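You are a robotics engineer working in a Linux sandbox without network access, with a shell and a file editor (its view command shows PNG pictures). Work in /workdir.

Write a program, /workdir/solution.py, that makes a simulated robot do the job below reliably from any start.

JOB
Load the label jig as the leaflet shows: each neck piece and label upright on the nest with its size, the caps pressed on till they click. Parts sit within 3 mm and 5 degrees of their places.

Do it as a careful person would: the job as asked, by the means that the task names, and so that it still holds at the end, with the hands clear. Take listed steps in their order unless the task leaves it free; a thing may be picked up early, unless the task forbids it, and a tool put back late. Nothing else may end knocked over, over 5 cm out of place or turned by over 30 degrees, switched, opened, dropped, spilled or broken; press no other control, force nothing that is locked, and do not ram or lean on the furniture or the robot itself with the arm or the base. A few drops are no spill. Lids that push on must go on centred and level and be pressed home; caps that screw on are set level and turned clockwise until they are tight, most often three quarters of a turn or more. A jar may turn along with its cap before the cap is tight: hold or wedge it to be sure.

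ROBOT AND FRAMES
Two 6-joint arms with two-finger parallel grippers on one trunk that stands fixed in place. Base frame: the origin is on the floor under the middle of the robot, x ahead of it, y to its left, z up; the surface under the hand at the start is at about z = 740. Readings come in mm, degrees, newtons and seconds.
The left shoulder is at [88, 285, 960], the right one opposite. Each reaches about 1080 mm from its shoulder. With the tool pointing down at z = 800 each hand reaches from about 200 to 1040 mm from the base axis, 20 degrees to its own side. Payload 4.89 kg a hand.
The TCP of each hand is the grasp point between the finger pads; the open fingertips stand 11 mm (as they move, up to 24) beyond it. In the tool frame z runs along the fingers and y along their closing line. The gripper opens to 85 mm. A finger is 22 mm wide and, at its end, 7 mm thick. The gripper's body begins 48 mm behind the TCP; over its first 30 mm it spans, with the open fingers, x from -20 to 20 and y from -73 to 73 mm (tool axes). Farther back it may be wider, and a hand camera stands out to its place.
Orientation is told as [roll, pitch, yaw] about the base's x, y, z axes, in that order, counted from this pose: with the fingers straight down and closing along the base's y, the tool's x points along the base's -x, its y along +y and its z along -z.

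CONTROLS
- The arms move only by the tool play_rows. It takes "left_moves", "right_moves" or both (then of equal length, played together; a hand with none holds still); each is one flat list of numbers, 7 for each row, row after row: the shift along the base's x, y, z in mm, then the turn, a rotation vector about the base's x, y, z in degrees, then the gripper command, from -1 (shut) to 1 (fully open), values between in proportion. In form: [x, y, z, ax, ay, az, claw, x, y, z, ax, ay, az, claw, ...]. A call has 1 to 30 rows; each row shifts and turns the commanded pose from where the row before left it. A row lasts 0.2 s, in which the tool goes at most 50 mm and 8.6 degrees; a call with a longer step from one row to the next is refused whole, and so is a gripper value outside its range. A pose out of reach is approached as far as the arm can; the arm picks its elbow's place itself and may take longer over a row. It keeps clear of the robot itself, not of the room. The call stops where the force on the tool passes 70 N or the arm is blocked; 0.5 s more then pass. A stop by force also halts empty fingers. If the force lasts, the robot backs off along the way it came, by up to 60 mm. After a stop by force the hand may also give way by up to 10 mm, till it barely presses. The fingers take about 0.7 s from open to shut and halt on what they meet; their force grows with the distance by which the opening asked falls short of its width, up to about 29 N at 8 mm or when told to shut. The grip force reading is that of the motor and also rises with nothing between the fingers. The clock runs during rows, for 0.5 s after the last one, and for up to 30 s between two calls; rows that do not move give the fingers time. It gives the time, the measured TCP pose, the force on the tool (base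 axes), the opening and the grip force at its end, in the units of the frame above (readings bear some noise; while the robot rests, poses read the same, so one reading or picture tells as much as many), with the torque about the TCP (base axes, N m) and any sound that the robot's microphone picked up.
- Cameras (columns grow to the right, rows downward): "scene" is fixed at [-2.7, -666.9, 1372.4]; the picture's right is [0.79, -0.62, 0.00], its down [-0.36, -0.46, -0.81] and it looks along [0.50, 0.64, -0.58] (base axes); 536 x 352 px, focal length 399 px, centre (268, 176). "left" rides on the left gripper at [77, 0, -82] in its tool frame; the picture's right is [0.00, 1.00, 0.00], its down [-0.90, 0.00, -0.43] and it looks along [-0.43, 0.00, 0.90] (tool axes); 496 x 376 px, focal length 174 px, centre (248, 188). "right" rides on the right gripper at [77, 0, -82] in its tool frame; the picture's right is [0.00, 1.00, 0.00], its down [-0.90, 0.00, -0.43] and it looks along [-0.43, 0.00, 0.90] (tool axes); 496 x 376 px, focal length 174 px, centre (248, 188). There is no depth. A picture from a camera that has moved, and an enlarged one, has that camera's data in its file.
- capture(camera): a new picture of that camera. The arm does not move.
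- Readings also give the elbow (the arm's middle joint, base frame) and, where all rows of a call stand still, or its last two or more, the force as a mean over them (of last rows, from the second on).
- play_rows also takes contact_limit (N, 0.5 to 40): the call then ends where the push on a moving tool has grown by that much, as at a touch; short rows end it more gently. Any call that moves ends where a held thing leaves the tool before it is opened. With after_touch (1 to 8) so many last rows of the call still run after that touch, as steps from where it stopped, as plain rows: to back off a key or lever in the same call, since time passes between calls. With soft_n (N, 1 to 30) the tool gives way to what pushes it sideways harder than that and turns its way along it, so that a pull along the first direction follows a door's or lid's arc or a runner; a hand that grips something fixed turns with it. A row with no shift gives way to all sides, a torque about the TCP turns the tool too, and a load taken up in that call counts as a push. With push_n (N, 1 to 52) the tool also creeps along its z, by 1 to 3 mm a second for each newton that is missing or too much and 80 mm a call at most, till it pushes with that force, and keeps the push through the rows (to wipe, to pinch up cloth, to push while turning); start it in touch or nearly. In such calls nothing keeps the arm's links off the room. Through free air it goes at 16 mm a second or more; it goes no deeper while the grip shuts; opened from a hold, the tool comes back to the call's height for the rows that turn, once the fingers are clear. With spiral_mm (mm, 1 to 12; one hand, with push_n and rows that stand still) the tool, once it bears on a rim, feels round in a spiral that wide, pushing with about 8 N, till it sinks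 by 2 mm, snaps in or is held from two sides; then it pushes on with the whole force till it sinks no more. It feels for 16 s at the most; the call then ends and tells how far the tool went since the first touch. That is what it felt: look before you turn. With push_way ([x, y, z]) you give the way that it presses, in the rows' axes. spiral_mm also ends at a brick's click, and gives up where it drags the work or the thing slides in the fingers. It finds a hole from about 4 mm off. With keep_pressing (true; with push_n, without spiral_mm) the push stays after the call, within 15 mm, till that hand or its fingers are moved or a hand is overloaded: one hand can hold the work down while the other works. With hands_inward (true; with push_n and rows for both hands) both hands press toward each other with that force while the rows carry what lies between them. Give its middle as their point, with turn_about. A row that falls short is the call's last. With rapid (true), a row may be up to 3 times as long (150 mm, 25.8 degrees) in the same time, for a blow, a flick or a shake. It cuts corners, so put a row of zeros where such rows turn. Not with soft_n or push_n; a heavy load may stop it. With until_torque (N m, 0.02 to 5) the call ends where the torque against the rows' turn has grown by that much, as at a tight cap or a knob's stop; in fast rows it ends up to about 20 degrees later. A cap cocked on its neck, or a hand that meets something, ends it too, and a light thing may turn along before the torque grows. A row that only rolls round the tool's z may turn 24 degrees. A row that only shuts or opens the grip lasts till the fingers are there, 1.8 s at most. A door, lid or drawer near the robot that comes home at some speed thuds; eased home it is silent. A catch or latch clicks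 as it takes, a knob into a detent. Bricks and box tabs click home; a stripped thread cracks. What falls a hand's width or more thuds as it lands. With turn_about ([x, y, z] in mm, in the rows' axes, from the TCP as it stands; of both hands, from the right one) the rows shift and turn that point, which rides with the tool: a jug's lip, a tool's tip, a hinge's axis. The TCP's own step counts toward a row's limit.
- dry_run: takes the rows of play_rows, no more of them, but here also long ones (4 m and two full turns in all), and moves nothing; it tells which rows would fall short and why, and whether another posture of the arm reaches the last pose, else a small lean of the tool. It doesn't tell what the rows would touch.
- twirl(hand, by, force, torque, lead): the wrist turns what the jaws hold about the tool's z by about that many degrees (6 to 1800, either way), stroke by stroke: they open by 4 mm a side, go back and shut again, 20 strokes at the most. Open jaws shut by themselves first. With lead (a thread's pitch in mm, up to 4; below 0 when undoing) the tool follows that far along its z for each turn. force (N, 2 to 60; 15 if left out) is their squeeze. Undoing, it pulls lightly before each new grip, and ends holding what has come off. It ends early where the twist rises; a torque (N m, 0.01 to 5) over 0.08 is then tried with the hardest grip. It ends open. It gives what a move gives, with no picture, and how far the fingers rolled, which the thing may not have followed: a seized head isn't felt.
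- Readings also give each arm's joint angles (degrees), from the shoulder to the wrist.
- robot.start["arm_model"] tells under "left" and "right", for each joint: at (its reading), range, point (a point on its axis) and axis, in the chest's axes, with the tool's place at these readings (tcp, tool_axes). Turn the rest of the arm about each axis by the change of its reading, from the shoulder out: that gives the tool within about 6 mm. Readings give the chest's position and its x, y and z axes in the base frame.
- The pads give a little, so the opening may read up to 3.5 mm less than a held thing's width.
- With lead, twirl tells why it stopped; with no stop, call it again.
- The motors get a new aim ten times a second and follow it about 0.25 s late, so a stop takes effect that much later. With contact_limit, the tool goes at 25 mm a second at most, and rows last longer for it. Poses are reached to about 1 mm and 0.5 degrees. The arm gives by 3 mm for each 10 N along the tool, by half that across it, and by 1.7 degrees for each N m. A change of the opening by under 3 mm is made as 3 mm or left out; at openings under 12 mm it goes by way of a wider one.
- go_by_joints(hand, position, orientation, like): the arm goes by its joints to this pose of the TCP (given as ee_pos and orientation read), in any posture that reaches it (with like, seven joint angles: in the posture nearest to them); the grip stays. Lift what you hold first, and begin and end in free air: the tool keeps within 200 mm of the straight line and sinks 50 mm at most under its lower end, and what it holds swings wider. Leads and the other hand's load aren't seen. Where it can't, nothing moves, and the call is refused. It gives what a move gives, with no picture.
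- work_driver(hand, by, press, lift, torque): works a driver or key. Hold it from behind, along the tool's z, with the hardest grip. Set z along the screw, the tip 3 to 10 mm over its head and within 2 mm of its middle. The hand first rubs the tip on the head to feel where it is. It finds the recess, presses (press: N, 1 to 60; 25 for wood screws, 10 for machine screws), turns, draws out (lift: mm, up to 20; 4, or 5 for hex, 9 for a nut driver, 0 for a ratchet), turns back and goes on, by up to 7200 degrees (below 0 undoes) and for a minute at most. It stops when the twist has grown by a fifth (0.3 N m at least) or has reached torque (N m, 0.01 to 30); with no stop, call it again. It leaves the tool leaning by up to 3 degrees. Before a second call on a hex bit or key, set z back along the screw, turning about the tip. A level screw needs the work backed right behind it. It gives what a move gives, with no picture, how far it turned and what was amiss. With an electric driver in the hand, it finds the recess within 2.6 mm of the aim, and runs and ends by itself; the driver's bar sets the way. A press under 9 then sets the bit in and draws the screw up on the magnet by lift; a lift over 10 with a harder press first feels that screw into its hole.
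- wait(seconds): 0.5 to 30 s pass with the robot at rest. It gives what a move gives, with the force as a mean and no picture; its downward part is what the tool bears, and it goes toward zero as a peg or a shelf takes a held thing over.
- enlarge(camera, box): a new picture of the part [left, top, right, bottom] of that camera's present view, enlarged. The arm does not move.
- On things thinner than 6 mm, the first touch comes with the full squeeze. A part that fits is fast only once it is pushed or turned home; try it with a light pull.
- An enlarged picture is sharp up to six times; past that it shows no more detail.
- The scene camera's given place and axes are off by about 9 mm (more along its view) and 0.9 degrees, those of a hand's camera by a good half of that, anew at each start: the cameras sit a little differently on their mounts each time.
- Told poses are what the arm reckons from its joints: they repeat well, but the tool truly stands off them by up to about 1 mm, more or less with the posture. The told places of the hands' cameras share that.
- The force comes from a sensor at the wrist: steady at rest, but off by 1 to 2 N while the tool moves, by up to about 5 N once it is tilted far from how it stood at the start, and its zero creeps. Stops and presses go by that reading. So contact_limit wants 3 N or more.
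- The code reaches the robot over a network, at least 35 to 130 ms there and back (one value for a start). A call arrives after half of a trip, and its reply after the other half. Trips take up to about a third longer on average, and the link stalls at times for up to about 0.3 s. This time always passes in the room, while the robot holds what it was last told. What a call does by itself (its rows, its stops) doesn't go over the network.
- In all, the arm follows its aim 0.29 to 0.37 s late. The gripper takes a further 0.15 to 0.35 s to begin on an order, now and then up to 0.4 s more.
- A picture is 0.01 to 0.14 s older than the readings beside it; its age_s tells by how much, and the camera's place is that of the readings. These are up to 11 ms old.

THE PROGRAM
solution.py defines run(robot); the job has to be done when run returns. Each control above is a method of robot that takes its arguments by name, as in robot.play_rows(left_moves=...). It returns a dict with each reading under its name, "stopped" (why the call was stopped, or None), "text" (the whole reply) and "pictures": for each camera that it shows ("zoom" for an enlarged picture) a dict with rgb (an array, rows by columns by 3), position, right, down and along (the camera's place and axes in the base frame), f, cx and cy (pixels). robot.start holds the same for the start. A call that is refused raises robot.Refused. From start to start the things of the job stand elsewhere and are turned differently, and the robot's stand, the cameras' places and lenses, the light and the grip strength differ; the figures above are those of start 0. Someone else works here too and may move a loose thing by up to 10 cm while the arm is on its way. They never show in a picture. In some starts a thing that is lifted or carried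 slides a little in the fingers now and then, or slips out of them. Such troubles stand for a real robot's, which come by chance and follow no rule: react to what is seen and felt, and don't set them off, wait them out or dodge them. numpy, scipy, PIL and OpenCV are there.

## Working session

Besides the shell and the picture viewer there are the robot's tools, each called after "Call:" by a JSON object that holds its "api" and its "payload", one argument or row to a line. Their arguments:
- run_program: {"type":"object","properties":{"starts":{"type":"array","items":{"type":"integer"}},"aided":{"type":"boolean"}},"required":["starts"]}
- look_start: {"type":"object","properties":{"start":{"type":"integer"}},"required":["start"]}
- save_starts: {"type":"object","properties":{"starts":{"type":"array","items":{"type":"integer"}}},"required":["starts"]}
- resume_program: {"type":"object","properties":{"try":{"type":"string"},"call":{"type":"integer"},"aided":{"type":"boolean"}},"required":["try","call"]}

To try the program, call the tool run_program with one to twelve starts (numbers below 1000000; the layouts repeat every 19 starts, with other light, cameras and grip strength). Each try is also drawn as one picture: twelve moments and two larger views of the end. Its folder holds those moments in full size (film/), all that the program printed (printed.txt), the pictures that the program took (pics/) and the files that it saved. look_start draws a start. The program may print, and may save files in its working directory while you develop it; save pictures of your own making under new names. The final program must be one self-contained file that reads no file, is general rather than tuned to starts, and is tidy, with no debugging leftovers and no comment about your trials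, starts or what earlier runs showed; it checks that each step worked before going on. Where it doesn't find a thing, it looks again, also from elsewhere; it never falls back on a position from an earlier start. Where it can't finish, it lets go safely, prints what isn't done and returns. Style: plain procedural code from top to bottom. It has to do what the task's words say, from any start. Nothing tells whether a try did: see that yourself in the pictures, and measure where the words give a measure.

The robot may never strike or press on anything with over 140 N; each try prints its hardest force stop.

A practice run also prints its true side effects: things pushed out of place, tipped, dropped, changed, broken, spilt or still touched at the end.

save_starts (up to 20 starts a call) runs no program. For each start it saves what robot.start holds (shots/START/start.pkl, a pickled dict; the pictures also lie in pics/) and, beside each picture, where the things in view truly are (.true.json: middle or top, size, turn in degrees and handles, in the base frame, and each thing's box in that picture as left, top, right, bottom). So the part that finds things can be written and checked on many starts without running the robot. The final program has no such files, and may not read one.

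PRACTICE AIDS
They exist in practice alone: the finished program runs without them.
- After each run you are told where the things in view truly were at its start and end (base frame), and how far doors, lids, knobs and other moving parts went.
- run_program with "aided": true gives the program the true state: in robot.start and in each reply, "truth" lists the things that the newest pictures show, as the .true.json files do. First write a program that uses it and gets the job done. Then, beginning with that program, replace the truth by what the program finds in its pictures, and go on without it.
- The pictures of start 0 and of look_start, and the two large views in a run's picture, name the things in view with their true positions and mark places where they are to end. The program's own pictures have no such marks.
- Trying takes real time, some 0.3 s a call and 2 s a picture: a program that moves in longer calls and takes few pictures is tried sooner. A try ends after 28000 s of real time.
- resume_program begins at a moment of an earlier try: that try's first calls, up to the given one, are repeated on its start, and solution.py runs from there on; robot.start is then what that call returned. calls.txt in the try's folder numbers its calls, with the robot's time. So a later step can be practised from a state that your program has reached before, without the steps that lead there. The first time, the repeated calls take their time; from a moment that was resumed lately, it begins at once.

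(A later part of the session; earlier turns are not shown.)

```bash
cd /workdir && wc -l src/*.py dev/*.py && cat src/a_base.py
```

```text
   575 src/a_base.py
   330 src/b_see.py
   747 src/c_work.py
    47 dev/cal0.py
    46 dev/d1.py
    21 dev/d2.py
    34 dev/d3.py
    21 dev/e1.py
    30 dev/geo.py
    41 dev/lib0.py
    38 dev/lib1.py
    71 dev/log.py
    17 dev/mkresume.py
    27 dev/off.py
     7 dev/reach.py
    17 dev/sum.py
    22 dev/t1.py
    13 dev/t10.py
     7 dev/t11.py
     6 dev/t12.py
    29 dev/t13.py
     9 dev/t14.py
    16 dev/t2.py
    17 dev/t3.py
    16 dev/t4.py
    12 dev/t5.py
    10 dev/t6.py
    14 dev/t7.py
    26 dev/t8.py
    21 dev/t9.py
    10 dev/v.py
    12 dev/vv.py
    27 dev/x1.py
    14 dev/x2.py
    21 dev/x3.py
     6 dev/xlib.py
  2377 total
"""Load the label jig: pads, neck pieces, window guides, clamp caps, labels.

Poses are 4 x 4 matrices in the base frame (mm). A hand's frame lies at its TCP, with z from the
fingertips to the wrist and y along the closing line. A part's frame lies in the middle of its
underside, with z up and y across the edges that the fingers pinch.
"""
import heapq
import itertools
import re

import cv2
import numpy as np
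from scipy import ndimage
from scipy.optimize import least_squares
from scipy.spatial.transform import Rotation

SIDE = {"left": 1, "right": -1}
SIZE_HUES = {"S": 47, "M": 218, "L": 3, "XL": 130}

# The jig, in its own frame: origin in the middle of its top, x away from the robot.
TABLE_Z = 740.0
PLATE_HEIGHT = 12.0
STICKERS = [(8, 60), (8, -60), (-82, 60), (-82, -60)]
STICKER_TO_NEST = 44.0
STICKER_TO_WINDOW = 43.0
LANE_X = 6.0
POST_Y = 124.0
POST_TOP = 22.0
NEST_WALLS = [(0, 56.1, 20, 1.5), (30.1, 40, 1.5, 8), (-30.1, 40, 1.5, 8)]

# The trays, each in its own frame on its top: half sizes, and the middles and half sizes of their rests.
TRAY_HALF = (165, 134.5)
TRAY_BESIDE_JIG = (-35, 295, -4)
RESTS = {"left": [(x, y, 14.5, 35) for x in (39.5, 122.5) for y in (-68, 68)],
         "right": [(x, 98, 7, 20) for x in (-95, -25, 45, 115)]
         + [(x, y, 5, 15) for x in (-105, 105) for y in (-30, -105)]}

CAMERA_IN_HAND = np.array([-77.0, 0.0, 82.0])
WIDE_BOX = [112, 0, 384, 206]
SAFE_Z = 826.0
STILL = [0.0] * 6

world = {}


class Trouble(Exception):
    """A step that could not be done."""


# ---------------------------------------------------------------- poses

def pose(x=0.0, y=0.0, z=0.0, yaw=0.0, pitch=0.0, roll=0.0):
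    T = np.eye(4)
    T[:3, :3] = Rotation.from_euler("xyz", [roll, pitch, yaw], degrees=True).as_matrix()
    T[:3, 3] = x, y, z
    return T


def inverse(T):
    return np.linalg.inv(T)


def carry(T, points):
    """Points of the frame T, or of each in a stack of frames, told in the frame that T is told in."""
    shift = T[:3, 3] if T.ndim == 2 else T[:, None, :3, 3]
    return np.asarray(points, float) @ np.swapaxes(T[..., :3, :3], -1, -2) + shift


def yaw_of(T):
    return float(np.degrees(np.arctan2(T[1, 0], T[0, 0])))


def pitch_of(T):
    return float(np.degrees(np.arcsin(np.clip(-T[2, 0], -1, 1))))


def tilt_of(T):
    return float(np.degrees(np.arccos(np.clip(T[2, 2], -1, 1))))


def wrap(angle, period=360):
    return (angle + period / 2) % period - period / 2


def raised(T, by):
    return pose(z=by) @ T


def at_height(T, z):
    return raised(T, z - T[2, 3])


def levelled(T):
    return pose(*T[:3, 3], yaw_of(T))


def apart(A, B):
    """Level distance between two poses."""
    return float(np.hypot(*(A[:2, 3] - B[:2, 3])))


# ---------------------------------------------------------------- moving

def reading(hand, name):
    return world["reply"][hand + "_" + name]


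def hand_pose(hand):
    roll, pitch, yaw = reading(hand, "orientation")
    return pose(*reading(hand, "ee_pos"), yaw, pitch, roll)


def finger_reach(gap):
    """How far the fingertips stand beyond the TCP at this opening."""
    return float(np.interp(gap, [0, 18, 30, 40, 50, 60, 70, 85],
                           [24.2, 24.5, 23.8, 22.7, 21.2, 19.1, 16.4, 11.2]))


def rows_between(A, B, step, turn_step=8):
    """Equal rows from A to B. A long turn about the vertical goes by way of yaw 0."""
    swing = yaw_of(B) - yaw_of(A)
    if abs(swing) > 170:
        middle = pose(*(A[:3, 3] + B[:3, 3]) / 2, yaw_of(A) + swing / 2, (pitch_of(A) + pitch_of(B)) / 2)
        return rows_between(A, middle, step, turn_step) + rows_between(middle, B, step, turn_step)
    shift = B[:3, 3] - A[:3, 3]
    turn = Rotation.from_matrix(B[:3, :3] @ A[:3, :3].T).as_rotvec(degrees=True)
    count = int(max(1, np.ceil(np.linalg.norm(shift) / step), np.ceil(np.linalg.norm(turn) / turn_step)))
    return [[*(shift / count), *(turn / count)]] * count


def rows_through(hand, waypoints, step, turn_step=8):
    starts = [hand_pose(hand), *waypoints]
    return [row for A, B in zip(starts, waypoints) for row in rows_between(A, B, step, turn_step)]


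def with_claw(hand, rows):
    claw = np.clip(world["gap"][hand] / 42.5 - 1, -1, 1)
    return {hand + "_moves": [float(v) for row in rows for v in (*row, claw)]}


def play(hand, rows, **options):
    """Play rows of six numbers at the hand's present opening. Tells why they stopped, if they did."""
    for first in range(0, len(rows), 30):
        reply = world["reply"] = world["robot"].play_rows(**with_claw(hand, rows[first:first + 30]), **options)
        world["clicks"] += bool(re.search(r"heard[^\n]*(snap|click)", reply["text"]))
        if reply["stopped"]:
            world["slipped"] |= "left the tool" in reply["stopped"]
            return reply["stopped"]
    return None


def move(hand, *waypoints, step=45, **options):
    """Go in straight lines through the waypoints. Tells why it stopped, if it did."""
    return play(hand, rows_through(hand, waypoints, step) + [STILL], **options)


def set_gap(hand, gap):
    world["gap"][hand] = gap
    play(hand, [STILL] * 2)


def rise(hand, by):
    return move(hand, raised(hand_pose(hand), by), step=20)


def lower(hand, goal, beyond=0.0, step=2.5, force=4):
    """Go down gently to the goal and beyond it till something is touched. Tells how high over the goal it ended."""
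    move(hand, raised(goal, 5), raised(goal, -beyond), step=step, contact_limit=force)
    return hand_pose(hand)[2, 3] - goal[2, 3]


def hand_hull(gap):
    """Balls (x, y, z, radius) that stand for the hand at this opening."""
    tip = -finger_reach(gap)
    fingers = [(x, side * (gap / 2 + out), z, 0) for side in (-1, 1) for x in np.linspace(-11, 11, 5)
               for z in np.arange(tip, 20, 6) for out in (0, 7 if z < tip + 9 else 16)]
    body = [(0, y, z, 20) for y in np.linspace(-1, 1, 5) * (gap / 2 + 11) for z in (45, 70)]
    wrist = [(0, 0, z, 50) for z in range(135, 300, 40)]
    return np.array(fingers + body + wrist + [(*CAMERA_IN_HAND, 28), (-45, 0, 100, 28)])


def solid(T, x, y, z, doubt=0.5):
    """A box that spans these ranges of the frame T; doubt is how much smaller the thing may be."""
    ranges = np.array([x, y, z], float)
    middle, half = T @ pose(*ranges.mean(1)), np.ptp(ranges, axis=1) / 2
    return dict(into=inverse(middle), half=half, top=middle[2, 3] + abs(middle[2, :3]) @ half, doubt=doubt)


def block(T, x, y, half_x, half_y, height, doubt=0.5):
    """A box that stands on the plane z = 0 of the frame T."""
    return solid(T, (x - half_x, x + half_x), (y - half_y, y + half_y), (0, height), doubt)


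def clearances(G, hull, solids):
    """How far the hand at G stays from each solid."""
    into = np.array([box["into"] for box in solids]).reshape(-1, 4, 4) @ G
    halves = np.array([box["half"] for box in solids]).reshape(-1, 3, 1)
    outside = abs(into[:, :3, :3] @ hull[:, :3].T + into[:, :3, 3:]) - halves
    return (np.linalg.norm(np.maximum(outside, 0), axis=1) + np.minimum(outside.max(1), 0) - hull[:, 3]).min(1)


def fits(G, hull, solids):
    return all(clearances(G, hull, solids) > [-box["doubt"] for box in solids])


def terrain(solids):
    """A map of how high the solids reach, a mm to the pixel."""
    heights = np.zeros((1200, 1800), np.float32)
    for box in sorted(solids, key=lambda box: box["top"]):
        corners = carry(inverse(box["into"]), list(itertools.product(*zip(-box["half"], box["half"]))))
        hull = cv2.convexHull(np.round(corners[:, 1::-1] + [900, 0]).astype(np.int32))
        cv2.fillConvexPoly(heights, hull, float(box["top"]))
    return heights


def ground(heights, points):
    """How high the map is under each point."""
    rows, columns = np.round(points[..., 0]).astype(int), np.round(points[..., 1]).astype(int) + 900
    return heights[rows.clip(0, 1199), columns.clip(0, 1799)]


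def short_rows(hand, rows):
    """The numbers of the rows that the arm could not follow."""
    text = world["robot"].dry_run(**with_claw(hand, rows))["text"]
    return [int(n) for n in re.findall(r"\d+", text.split("(")[0])] if "short" in text else []


def route(hand, *goals):
    """Waypoints that lead up to a safe height, across, and down through the goals; None if there is no way."""
    here, hull = hand_pose(hand), hand_hull(world["gap"][hand])
    long_load = world["held"] is not None and world["held"]["kind"] == "guide"
    for height in (SAFE_Z + 24 * long_load, SAFE_Z + 90):
        up, over = (at_height(T, max(T[2, 3], height)) for T in (here, goals[0]))
        moved, turned = up.copy(), over.copy()
        moved[:3, 3], turned[:3, 3] = over[:3, 3], up[:3, 3]
        for across in ([over], [moved, over], [turned, over]):
            waypoints = [up] * bool(up[2, 3] > here[2, 3] + 1) + across + list(goals)[bool(np.allclose(over, goals[0])):]
            rows = rows_through(hand, waypoints, 200, 40)
            short = short_rows(hand, rows) if len(rows) <= 30 else [0]
            if len(rows) in short:
                return None
            if not short and all(fits(G, hull, world["furniture"]) for G in poses_along(here, rows)):
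                return waypoints
    return None


def poses_along(T, rows):
    for row in rows:
        T = T.copy()
        T[:3, :3] = Rotation.from_rotvec(row[3:], degrees=True).as_matrix() @ T[:3, :3]
        T[:3, 3] += row[:3]
        yield T


def travel(hand, goal, gap=None):
    """Go to the goal by a safe way, and to the opening meanwhile."""
    waypoints = route(hand, goal)
    if not waypoints:
        raise Trouble(f"the {hand} hand does not reach {np.round(goal[:3, 3])}")
    if gap is not None:
        world["gap"][hand] = gap
    stopped = move(hand, *waypoints)
    if stopped or np.linalg.norm(hand_pose(hand)[:3, 3] - goal[:3, 3]) > 6:
        raise Trouble(f"the {hand} hand stopped on its way ({stopped or 'it fell short'})")


def park(hand):
    travel(hand, pose(430, world["room"][1, 3] + SIDE[hand] * 400, 1020))


# ---------------------------------------------------------------- pictures

def mounted(picture, mount):
    """The camera's pose, corrected by its mount's error (mm, then degrees, in camera axes)."""
    T = np.eye(4)
    T[:3, :3] = np.stack([picture["right"], picture["down"], picture["along"]], 1)
    T[:3, 3] = picture["position"]
    return T @ pose(*mount[:3], mount[5], mount[4], mount[3])


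def make_view(picture, camera):
    rgb = np.asarray(picture["rgb"], np.float32) / world["white"][camera]
    view = dict(picture, rgb=rgb, T=mounted(picture, world["mount"][camera]), hand=None)
    if camera in SIDE:
        view.update(hand=hand_pose(camera), gap=reading(camera, "finger_gap"))
    view["free"] = free_pixels(view)
    return view


def project(view, points):
    local = (np.asarray(points, float) - view["T"][:3, 3]) @ view["T"][:3, :3]
    depth = np.maximum(local[..., 2:], 1e-3)
    return local[..., :2] / depth * view["f"] + [view["cx"] - 0.5, view["cy"] - 0.5]


def free_pixels(view):
    """Where the hand's own fingers and body do not hide the scene."""
    free = np.ones(view["rgb"].shape[:2], np.uint8)
    if view["hand"] is not None:
        inner, tip = view["gap"] / 2 - 1, -finger_reach(view["gap"]) - 1.5
        boxes = [((-22, 40), (-75, 75), (47, 60))]
        for s in (-1, 1):
            boxes.append(((-13, 13), (s * inner, s * (inner + 11)), (tip, 20)))
            boxes.append(((-13, 13), (s * inner, s * (inner + 17)), (tip + 9, 20)))
            boxes.append(((-20, 20), (s * 0.85 * inner, s * 80), (tip + 36, 50)))
        for box in boxes:
            corners = project(view, carry(view["hand"], list(itertools.product(*box))))
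            cv2.fillConvexPoly(free, cv2.convexHull(np.round(corners).astype(np.int32)), 0)
    return free.astype(np.float32)


def look(hand, box=WIDE_BOX):
    picture = world["robot"].enlarge(camera=hand, box=[float(v) for v in box])["pictures"]["zoom"]
    return make_view(picture, hand)


def look_at(hand, points, margin=12):
    """An enlarged picture of the smallest part of the camera's view that holds the points."""
    whole = world["lens"][hand]
    whole = dict(whole, T=hand_pose(hand) @ whole["in_hand"] @ pose(*world["mount"][hand][:3]))
    height, width = whole["rgb"].shape[:2]
    pixels = project(whole, points)
    low = np.clip(pixels.min(0) - margin, 0, [width, height])
    high = np.clip(pixels.max(0) + margin, 0, [width, height])
    half = np.array([width, height]) / 2 * np.clip(max((high - low) / [width, height]), 1 / 6, 0.98)
    middle = np.clip((low + high) / 2, half, [width, height] - half)
    return look(hand, [*(middle - half), *(middle + half)])


def sample(image, pixels):
    pixels = np.asarray(pixels, np.float32)
    return cv2.remap(image, pixels[..., 0], pixels[..., 1], cv2.INTER_LINEAR)


def grid(half, grain):
    return np.arange(-round(half / grain), round(half / grain) + 1) * grain


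def top_view(view, frame, half_x, half_y, grain):
    """The plane z = 0 of the frame as seen from above: colours, where they are valid, and places."""
    x, y = np.meshgrid(grid(half_x, grain), grid(half_y, grain), indexing="ij")
    places = carry(frame, np.stack([x, y, 0 * x], -1))
    pixels = project(view, places)
    return sample(view["rgb"], pixels), sample(view["free"], pixels) > 0.99, places


def hue_saturation(rgb):
    hsv = cv2.cvtColor(np.asarray(rgb, np.float32), cv2.COLOR_RGB2HSV)
    return hsv[..., 0], hsv[..., 1]


def ramp(value, low, high):
    return np.clip((value - low) / (high - low), 0, 1)


def in_box(x, y, half_x, half_y):
    return (abs(x) <= half_x) & (abs(y) <= half_y)


def search(likeness, frame, grain, pattern, radius, yaws, least, spacing):
    """Scores and poses, best first, where a top view matches a pattern.

    pattern(x, y) gives the area that should be alike and the area that should not.
    """
    x, y = np.meshgrid(grid(radius, grain), grid(radius, grain), indexing="ij")
    best = np.full(likeness.shape, -1.0, np.float32)
    best_yaw = np.zeros(likeness.shape)
    for yaw in yaws:
        c, s = np.cos(np.radians(yaw)), np.sin(np.radians(yaw))
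        alike, unlike = pattern(c * x + s * y, c * y - s * x)
        kernel = (alike / alike.sum() - unlike / unlike.sum()).astype(np.float32)
        score = cv2.filter2D(likeness.astype(np.float32), -1, kernel, borderType=cv2.BORDER_CONSTANT)
        best_yaw[score > best] = yaw
        best = np.maximum(best, score)
    i, j = np.indices(best.shape)
    x, y = (i - (best.shape[0] - 1) / 2) * grain, (j - (best.shape[1] - 1) / 2) * grain
    found = []
    while best.max() > least and len(found) < 16:
        peak = np.unravel_index(best.argmax(), best.shape)
        found.append((float(best[peak]), frame @ pose(x[peak], y[peak], 0, best_yaw[peak])))
        best[np.hypot(x - x[peak], y - y[peak]) < spacing] = -1
    return found


def camera_over(target, distance, yaw=0.0, pitch=0.0, roll=0.0):
    """The hand's pose that has the target in the middle of the wide picture."""
    T = pose(0, 0, 0, yaw, pitch, roll)
    sight = np.array([0.02, 0.0, -1.0])
    T[:3, 3] = np.asarray(target) - T[:3, :3] @ (CAMERA_IN_HAND + distance * sight)
    return T


def stand_over(hand, point, distance):
    """Bring the camera over the point, higher or leaning if need be. Tells whether it got there."""
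    for more, pitch in ((0, 0), (0, 12), (60, 0), (60, 20), (120, 0)):
        goal = camera_over(point, distance + more, 0, pitch)
        if route(hand, goal):
            travel(hand, goal, gap=85)
            return True
    return False


# ---------------------------------------------------------------- the jig and the cameras' mounts

def size_of(rgb):
    """The size that the colourful ones among these pixels stand for, or None."""
    hue, saturation = hue_saturation(np.reshape(rgb, (-1, 1, 3)))
    shares = {size: np.mean((abs(wrap(hue - tone)) < 26) & (saturation > 0.2)) for size, tone in SIZE_HUES.items()}
    size = max(shares, key=shares.get)
    return size if shares[size] > 0.25 else None


def plate_pattern(x, y):
    stickers = sum(in_box(x - sx, y - sy, 9, 25) for sx, sy in STICKERS)
    return stickers, in_box(x + 25, y, 68, 115) & ~(stickers > 0)


def spot_plate(view):
    """The jig's rough pose and the size that each nest's sticker names, or None."""
    area = pose(550, 0, TABLE_Z + PLATE_HEIGHT)
    rgb, valid, _ = top_view(view, area, 350, 500, 2.5)
    colourful = ramp(hue_saturation(rgb)[1], 0.2, 0.4) * valid
    for _, plate in search(colourful, area, 2.5, plate_pattern, 150, range(-60, 61, 3), 0.4, 100):
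        sizes = [size_of(top_view(view, plate @ pose(*at), 6, 22, 1)[0]) for at in STICKERS]
        if set(sizes) == set(SIZE_HUES):
            return plate, sizes
    return None


def find_plate():
    for x, y in ((480, 230), (600, 230), (380, 230), (520, 450)):
        for hand in SIDE:
            travel(hand, pose(x, SIDE[hand] * y, 1080), gap=85)
        for camera in ("left", "right", "scene"):
            found = spot_plate(make_view(world["robot"].capture(camera=camera)["pictures"][camera], camera))
            if found:
                return found
    raise Trouble("the jig was not found")


def has_colour(rgb, index):
    """Which pixels have the colour of a nest's sticker."""
    hue, saturation = hue_saturation(rgb)
    return (abs(wrap(hue - SIZE_HUES[world["sizes"][index]])) < 24) & (saturation > 0.3)


def sticker_middle(view, plate, index, within=28):
    """The middle of a nest's sticker, if the view shows all of it so near to where it should be."""
    grain = 0.3 if within < 50 else 0.6
    rgb, valid, places = top_view(view, plate @ pose(*STICKERS[index]), 9 + within, 25 + within, grain)
    inner = ndimage.binary_erosion(np.ones_like(valid))
    labels, count = ndimage.label(has_colour(rgb, index) & valid)
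    for label in np.nonzero(np.bincount(labels.ravel())[1:] > 450 / grain ** 2)[0] + 1:
        rows, columns = np.nonzero(labels == label)
        hull = cv2.convexHull(np.stack([columns, rows], 1).astype(np.int32))
        patch = cv2.fillConvexPoly(np.zeros(labels.shape, np.uint8), hull, 1) > 0
        short, long = sorted(np.array(cv2.minAreaRect(hull)[1]) * grain)
        whole = abs(long / short - 50 / 18) < 0.3 and abs(long - 50) < 10
        if whole and (valid & inner)[ndimage.binary_dilation(patch, iterations=3)].all():
            return places[patch].mean(0)
    return None


def calibrate(hand, plate):
    """Look at the jig from several sides to learn the camera's mount and where this hand finds the jig."""
    travel(hand, camera_over(carry(plate, [-37, 0, 0]), 260, yaw_of(plate), 5))
    views = [look(hand)]
    plate, world["sizes"] = spot_plate(views[0]) or (plate, world["sizes"])
    for aside, distance, *turn in ((0, 185, 90, 15, 0), (0, 185, 0, 28, 0), (110, 200, 0, 0, 0), (0, 170, 0, 0, 0),
                                   (-110, 200, 0, 0, 0), (0, 185, -90, 15, 0), (0, 240, -90, 0, 0),
                                   (0, 200, 0, 10, 18 * SIDE[hand])):
        turn[0] += yaw_of(plate)
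        travel(hand, camera_over(carry(plate, [-37, aside, 0]), distance, *turn))
        views.append(look_at(hand, carry(plate, list(itertools.product((-100, 26), (-95, 95), [0])))))
    bare, _, _ = top_view(views[0], plate, 90, 130, 2)
    bare = bare[(bare.max(-1) < 235) & (bare.min(-1) > 60)]
    white = np.median(bare / bare.mean(-1, keepdims=True), 0)
    world["white"][hand] = white
    views = [dict(view, rgb=view["rgb"] / white) for view in views]
    guess = [0] * 6 + [*plate[:3, 3], yaw_of(plate)]
    for _ in range(2):
        views = [dict(view, T=mounted(view, guess[:6])) for view in views]
        seen = []
        for view, index in itertools.product(views, range(4)):
            middle = sticker_middle(view, pose(*guess[6:]), index)
            if middle is not None:
                seen.append((view, index, project(view, middle)))
        if len(seen) < 14:
            raise Trouble(f"the {hand} camera sees too little of the jig")

        def misfit(v):
            return np.concatenate([
                project(dict(view, T=mounted(view, v[:6])), carry(pose(*v[6:]), [*STICKERS[index], 0])) - pixel
                for view, index, pixel in seen])
        guess = least_squares(misfit, guess, loss="soft_l1", f_scale=0.5).x
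    if np.median(abs(misfit(guess))) > 1:
        raise Trouble(f"the {hand} camera's views of the jig do not agree")
    world["mount"][hand] = guess[:6]
    world["plate"][hand] = pose(*guess[6:])


def jig_in_place(view, plate):
    """Whether the view shows a corner of a sticker just where it should be."""
    x, y = np.meshgrid(grid(5.5, 0.5), grid(5.5, 0.5), indexing="ij")
    for index, side, end in itertools.product(range(4), (-1, 1), (-1, 1)):
        rgb, valid, _ = top_view(view, plate @ pose(*STICKERS[index]) @ pose(9 * side, 25 * end), 5.5, 5.5, 0.5)
        coloured, outward = has_colour(rgb, index), np.maximum(x * side, y * end)
        if valid.all() and coloured[outward < -1.2].mean() > 0.9 and coloured[outward > 1.2].mean() < 0.04:
            return True
    return False


def follow_jig(hand):
    """Make sure that the jig still stands where it did, and find it anew if not. Tells whether the hand moved."""
    plate = world["plate"][hand]
    known = carry(plate, [(*at, 0) for at in STICKERS])
    if jig_in_place(look_at(hand, known, 45), plate):
        return False
    for aside, distance in ((0, 260), (-110, 320), (110, 320), (0, 400)):
        travel(hand, camera_over(known.mean(0) + [0, aside, 0], distance))
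        view = look(hand)
        middles = [sticker_middle(view, plate, index, 140) for index in range(4)]
        pairs = np.array([(a, b) for a, b in zip(known, middles) if b is not None])
        if len(pairs) < 2:
            continue
        moved = least_squares(lambda v: (carry(pose(*v[:2], 0, v[2]), pairs[:, 0]) - pairs[:, 1]).ravel(), [0] * 3)
        if abs(moved.fun).max() < 1:
            if abs(pairs[:, 0] - pairs[:, 1]).max() > 1.2:
                shift = pose(*moved.x[:2], 0, moved.x[2])
                world["plate"] = {name: shift @ T for name, T in world["plate"].items()}
                for part in world["parts"]:
                    if part["place"] is not None:
                        part["T"] = shift @ part["T"]
            return True
    raise Trouble("the jig is no longer to be seen")


def mark_room(room):
    """Mark out the leaflet's stand, the cloth and the bin; room is where the jig belongs between the trays."""
    stand = room @ pose(150, 0, -PLATE_HEIGHT, pitch=30)
    world.update(room=room, furniture=[solid(stand, (0, 100), (-330, 330), (0, 70), 32),
                                       solid(stand, (0, 100), (-330, 330), (70, 290), 12),
                                       solid(room, (-5, 150), (-700, -420), (-12, 65), 12),
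                                       solid(room, (155, 450), (-700, -395), (-12, 130), 12)])


def learn_jig():
    """Find the jig and calibrate both hands on it."""
    for _ in range(3):
        plate, world["sizes"] = find_plate()
        if not world["furniture"]:
            mark_room(plate)
        try:
            for hand, other in (("right", "left"), ("left", "right")):
                park(other)
                calibrate(hand, plate)
            if apart(*world["plate"].values()) < 5:
                return
        except Trouble as trouble:
            print(f"Trying again: {trouble}.")
    raise Trouble("the jig could not be measured")


def begin(robot):
    world.clear()
    world.update(robot=robot, reply=robot.start, gap=dict(left=85, right=85), room=pose(), plate={}, tray={}, lens={},
                 furniture=[], parts=[], tried=[], failed=[], held=None, slipped=False, lost_at=None,
                 false=[], clicks=0, clicked=set())
    world["mount"] = {camera: np.zeros(6) for camera in ("left", "right", "scene")}
    world["white"] = {camera: np.ones(3, np.float32) for camera in ("left", "right", "scene")}
    for hand in SIDE:
        picture = robot.start["pictures"][hand]
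        world["lens"][hand] = dict(picture, in_hand=inverse(hand_pose(hand)) @ mounted(picture, np.zeros(6)))
```

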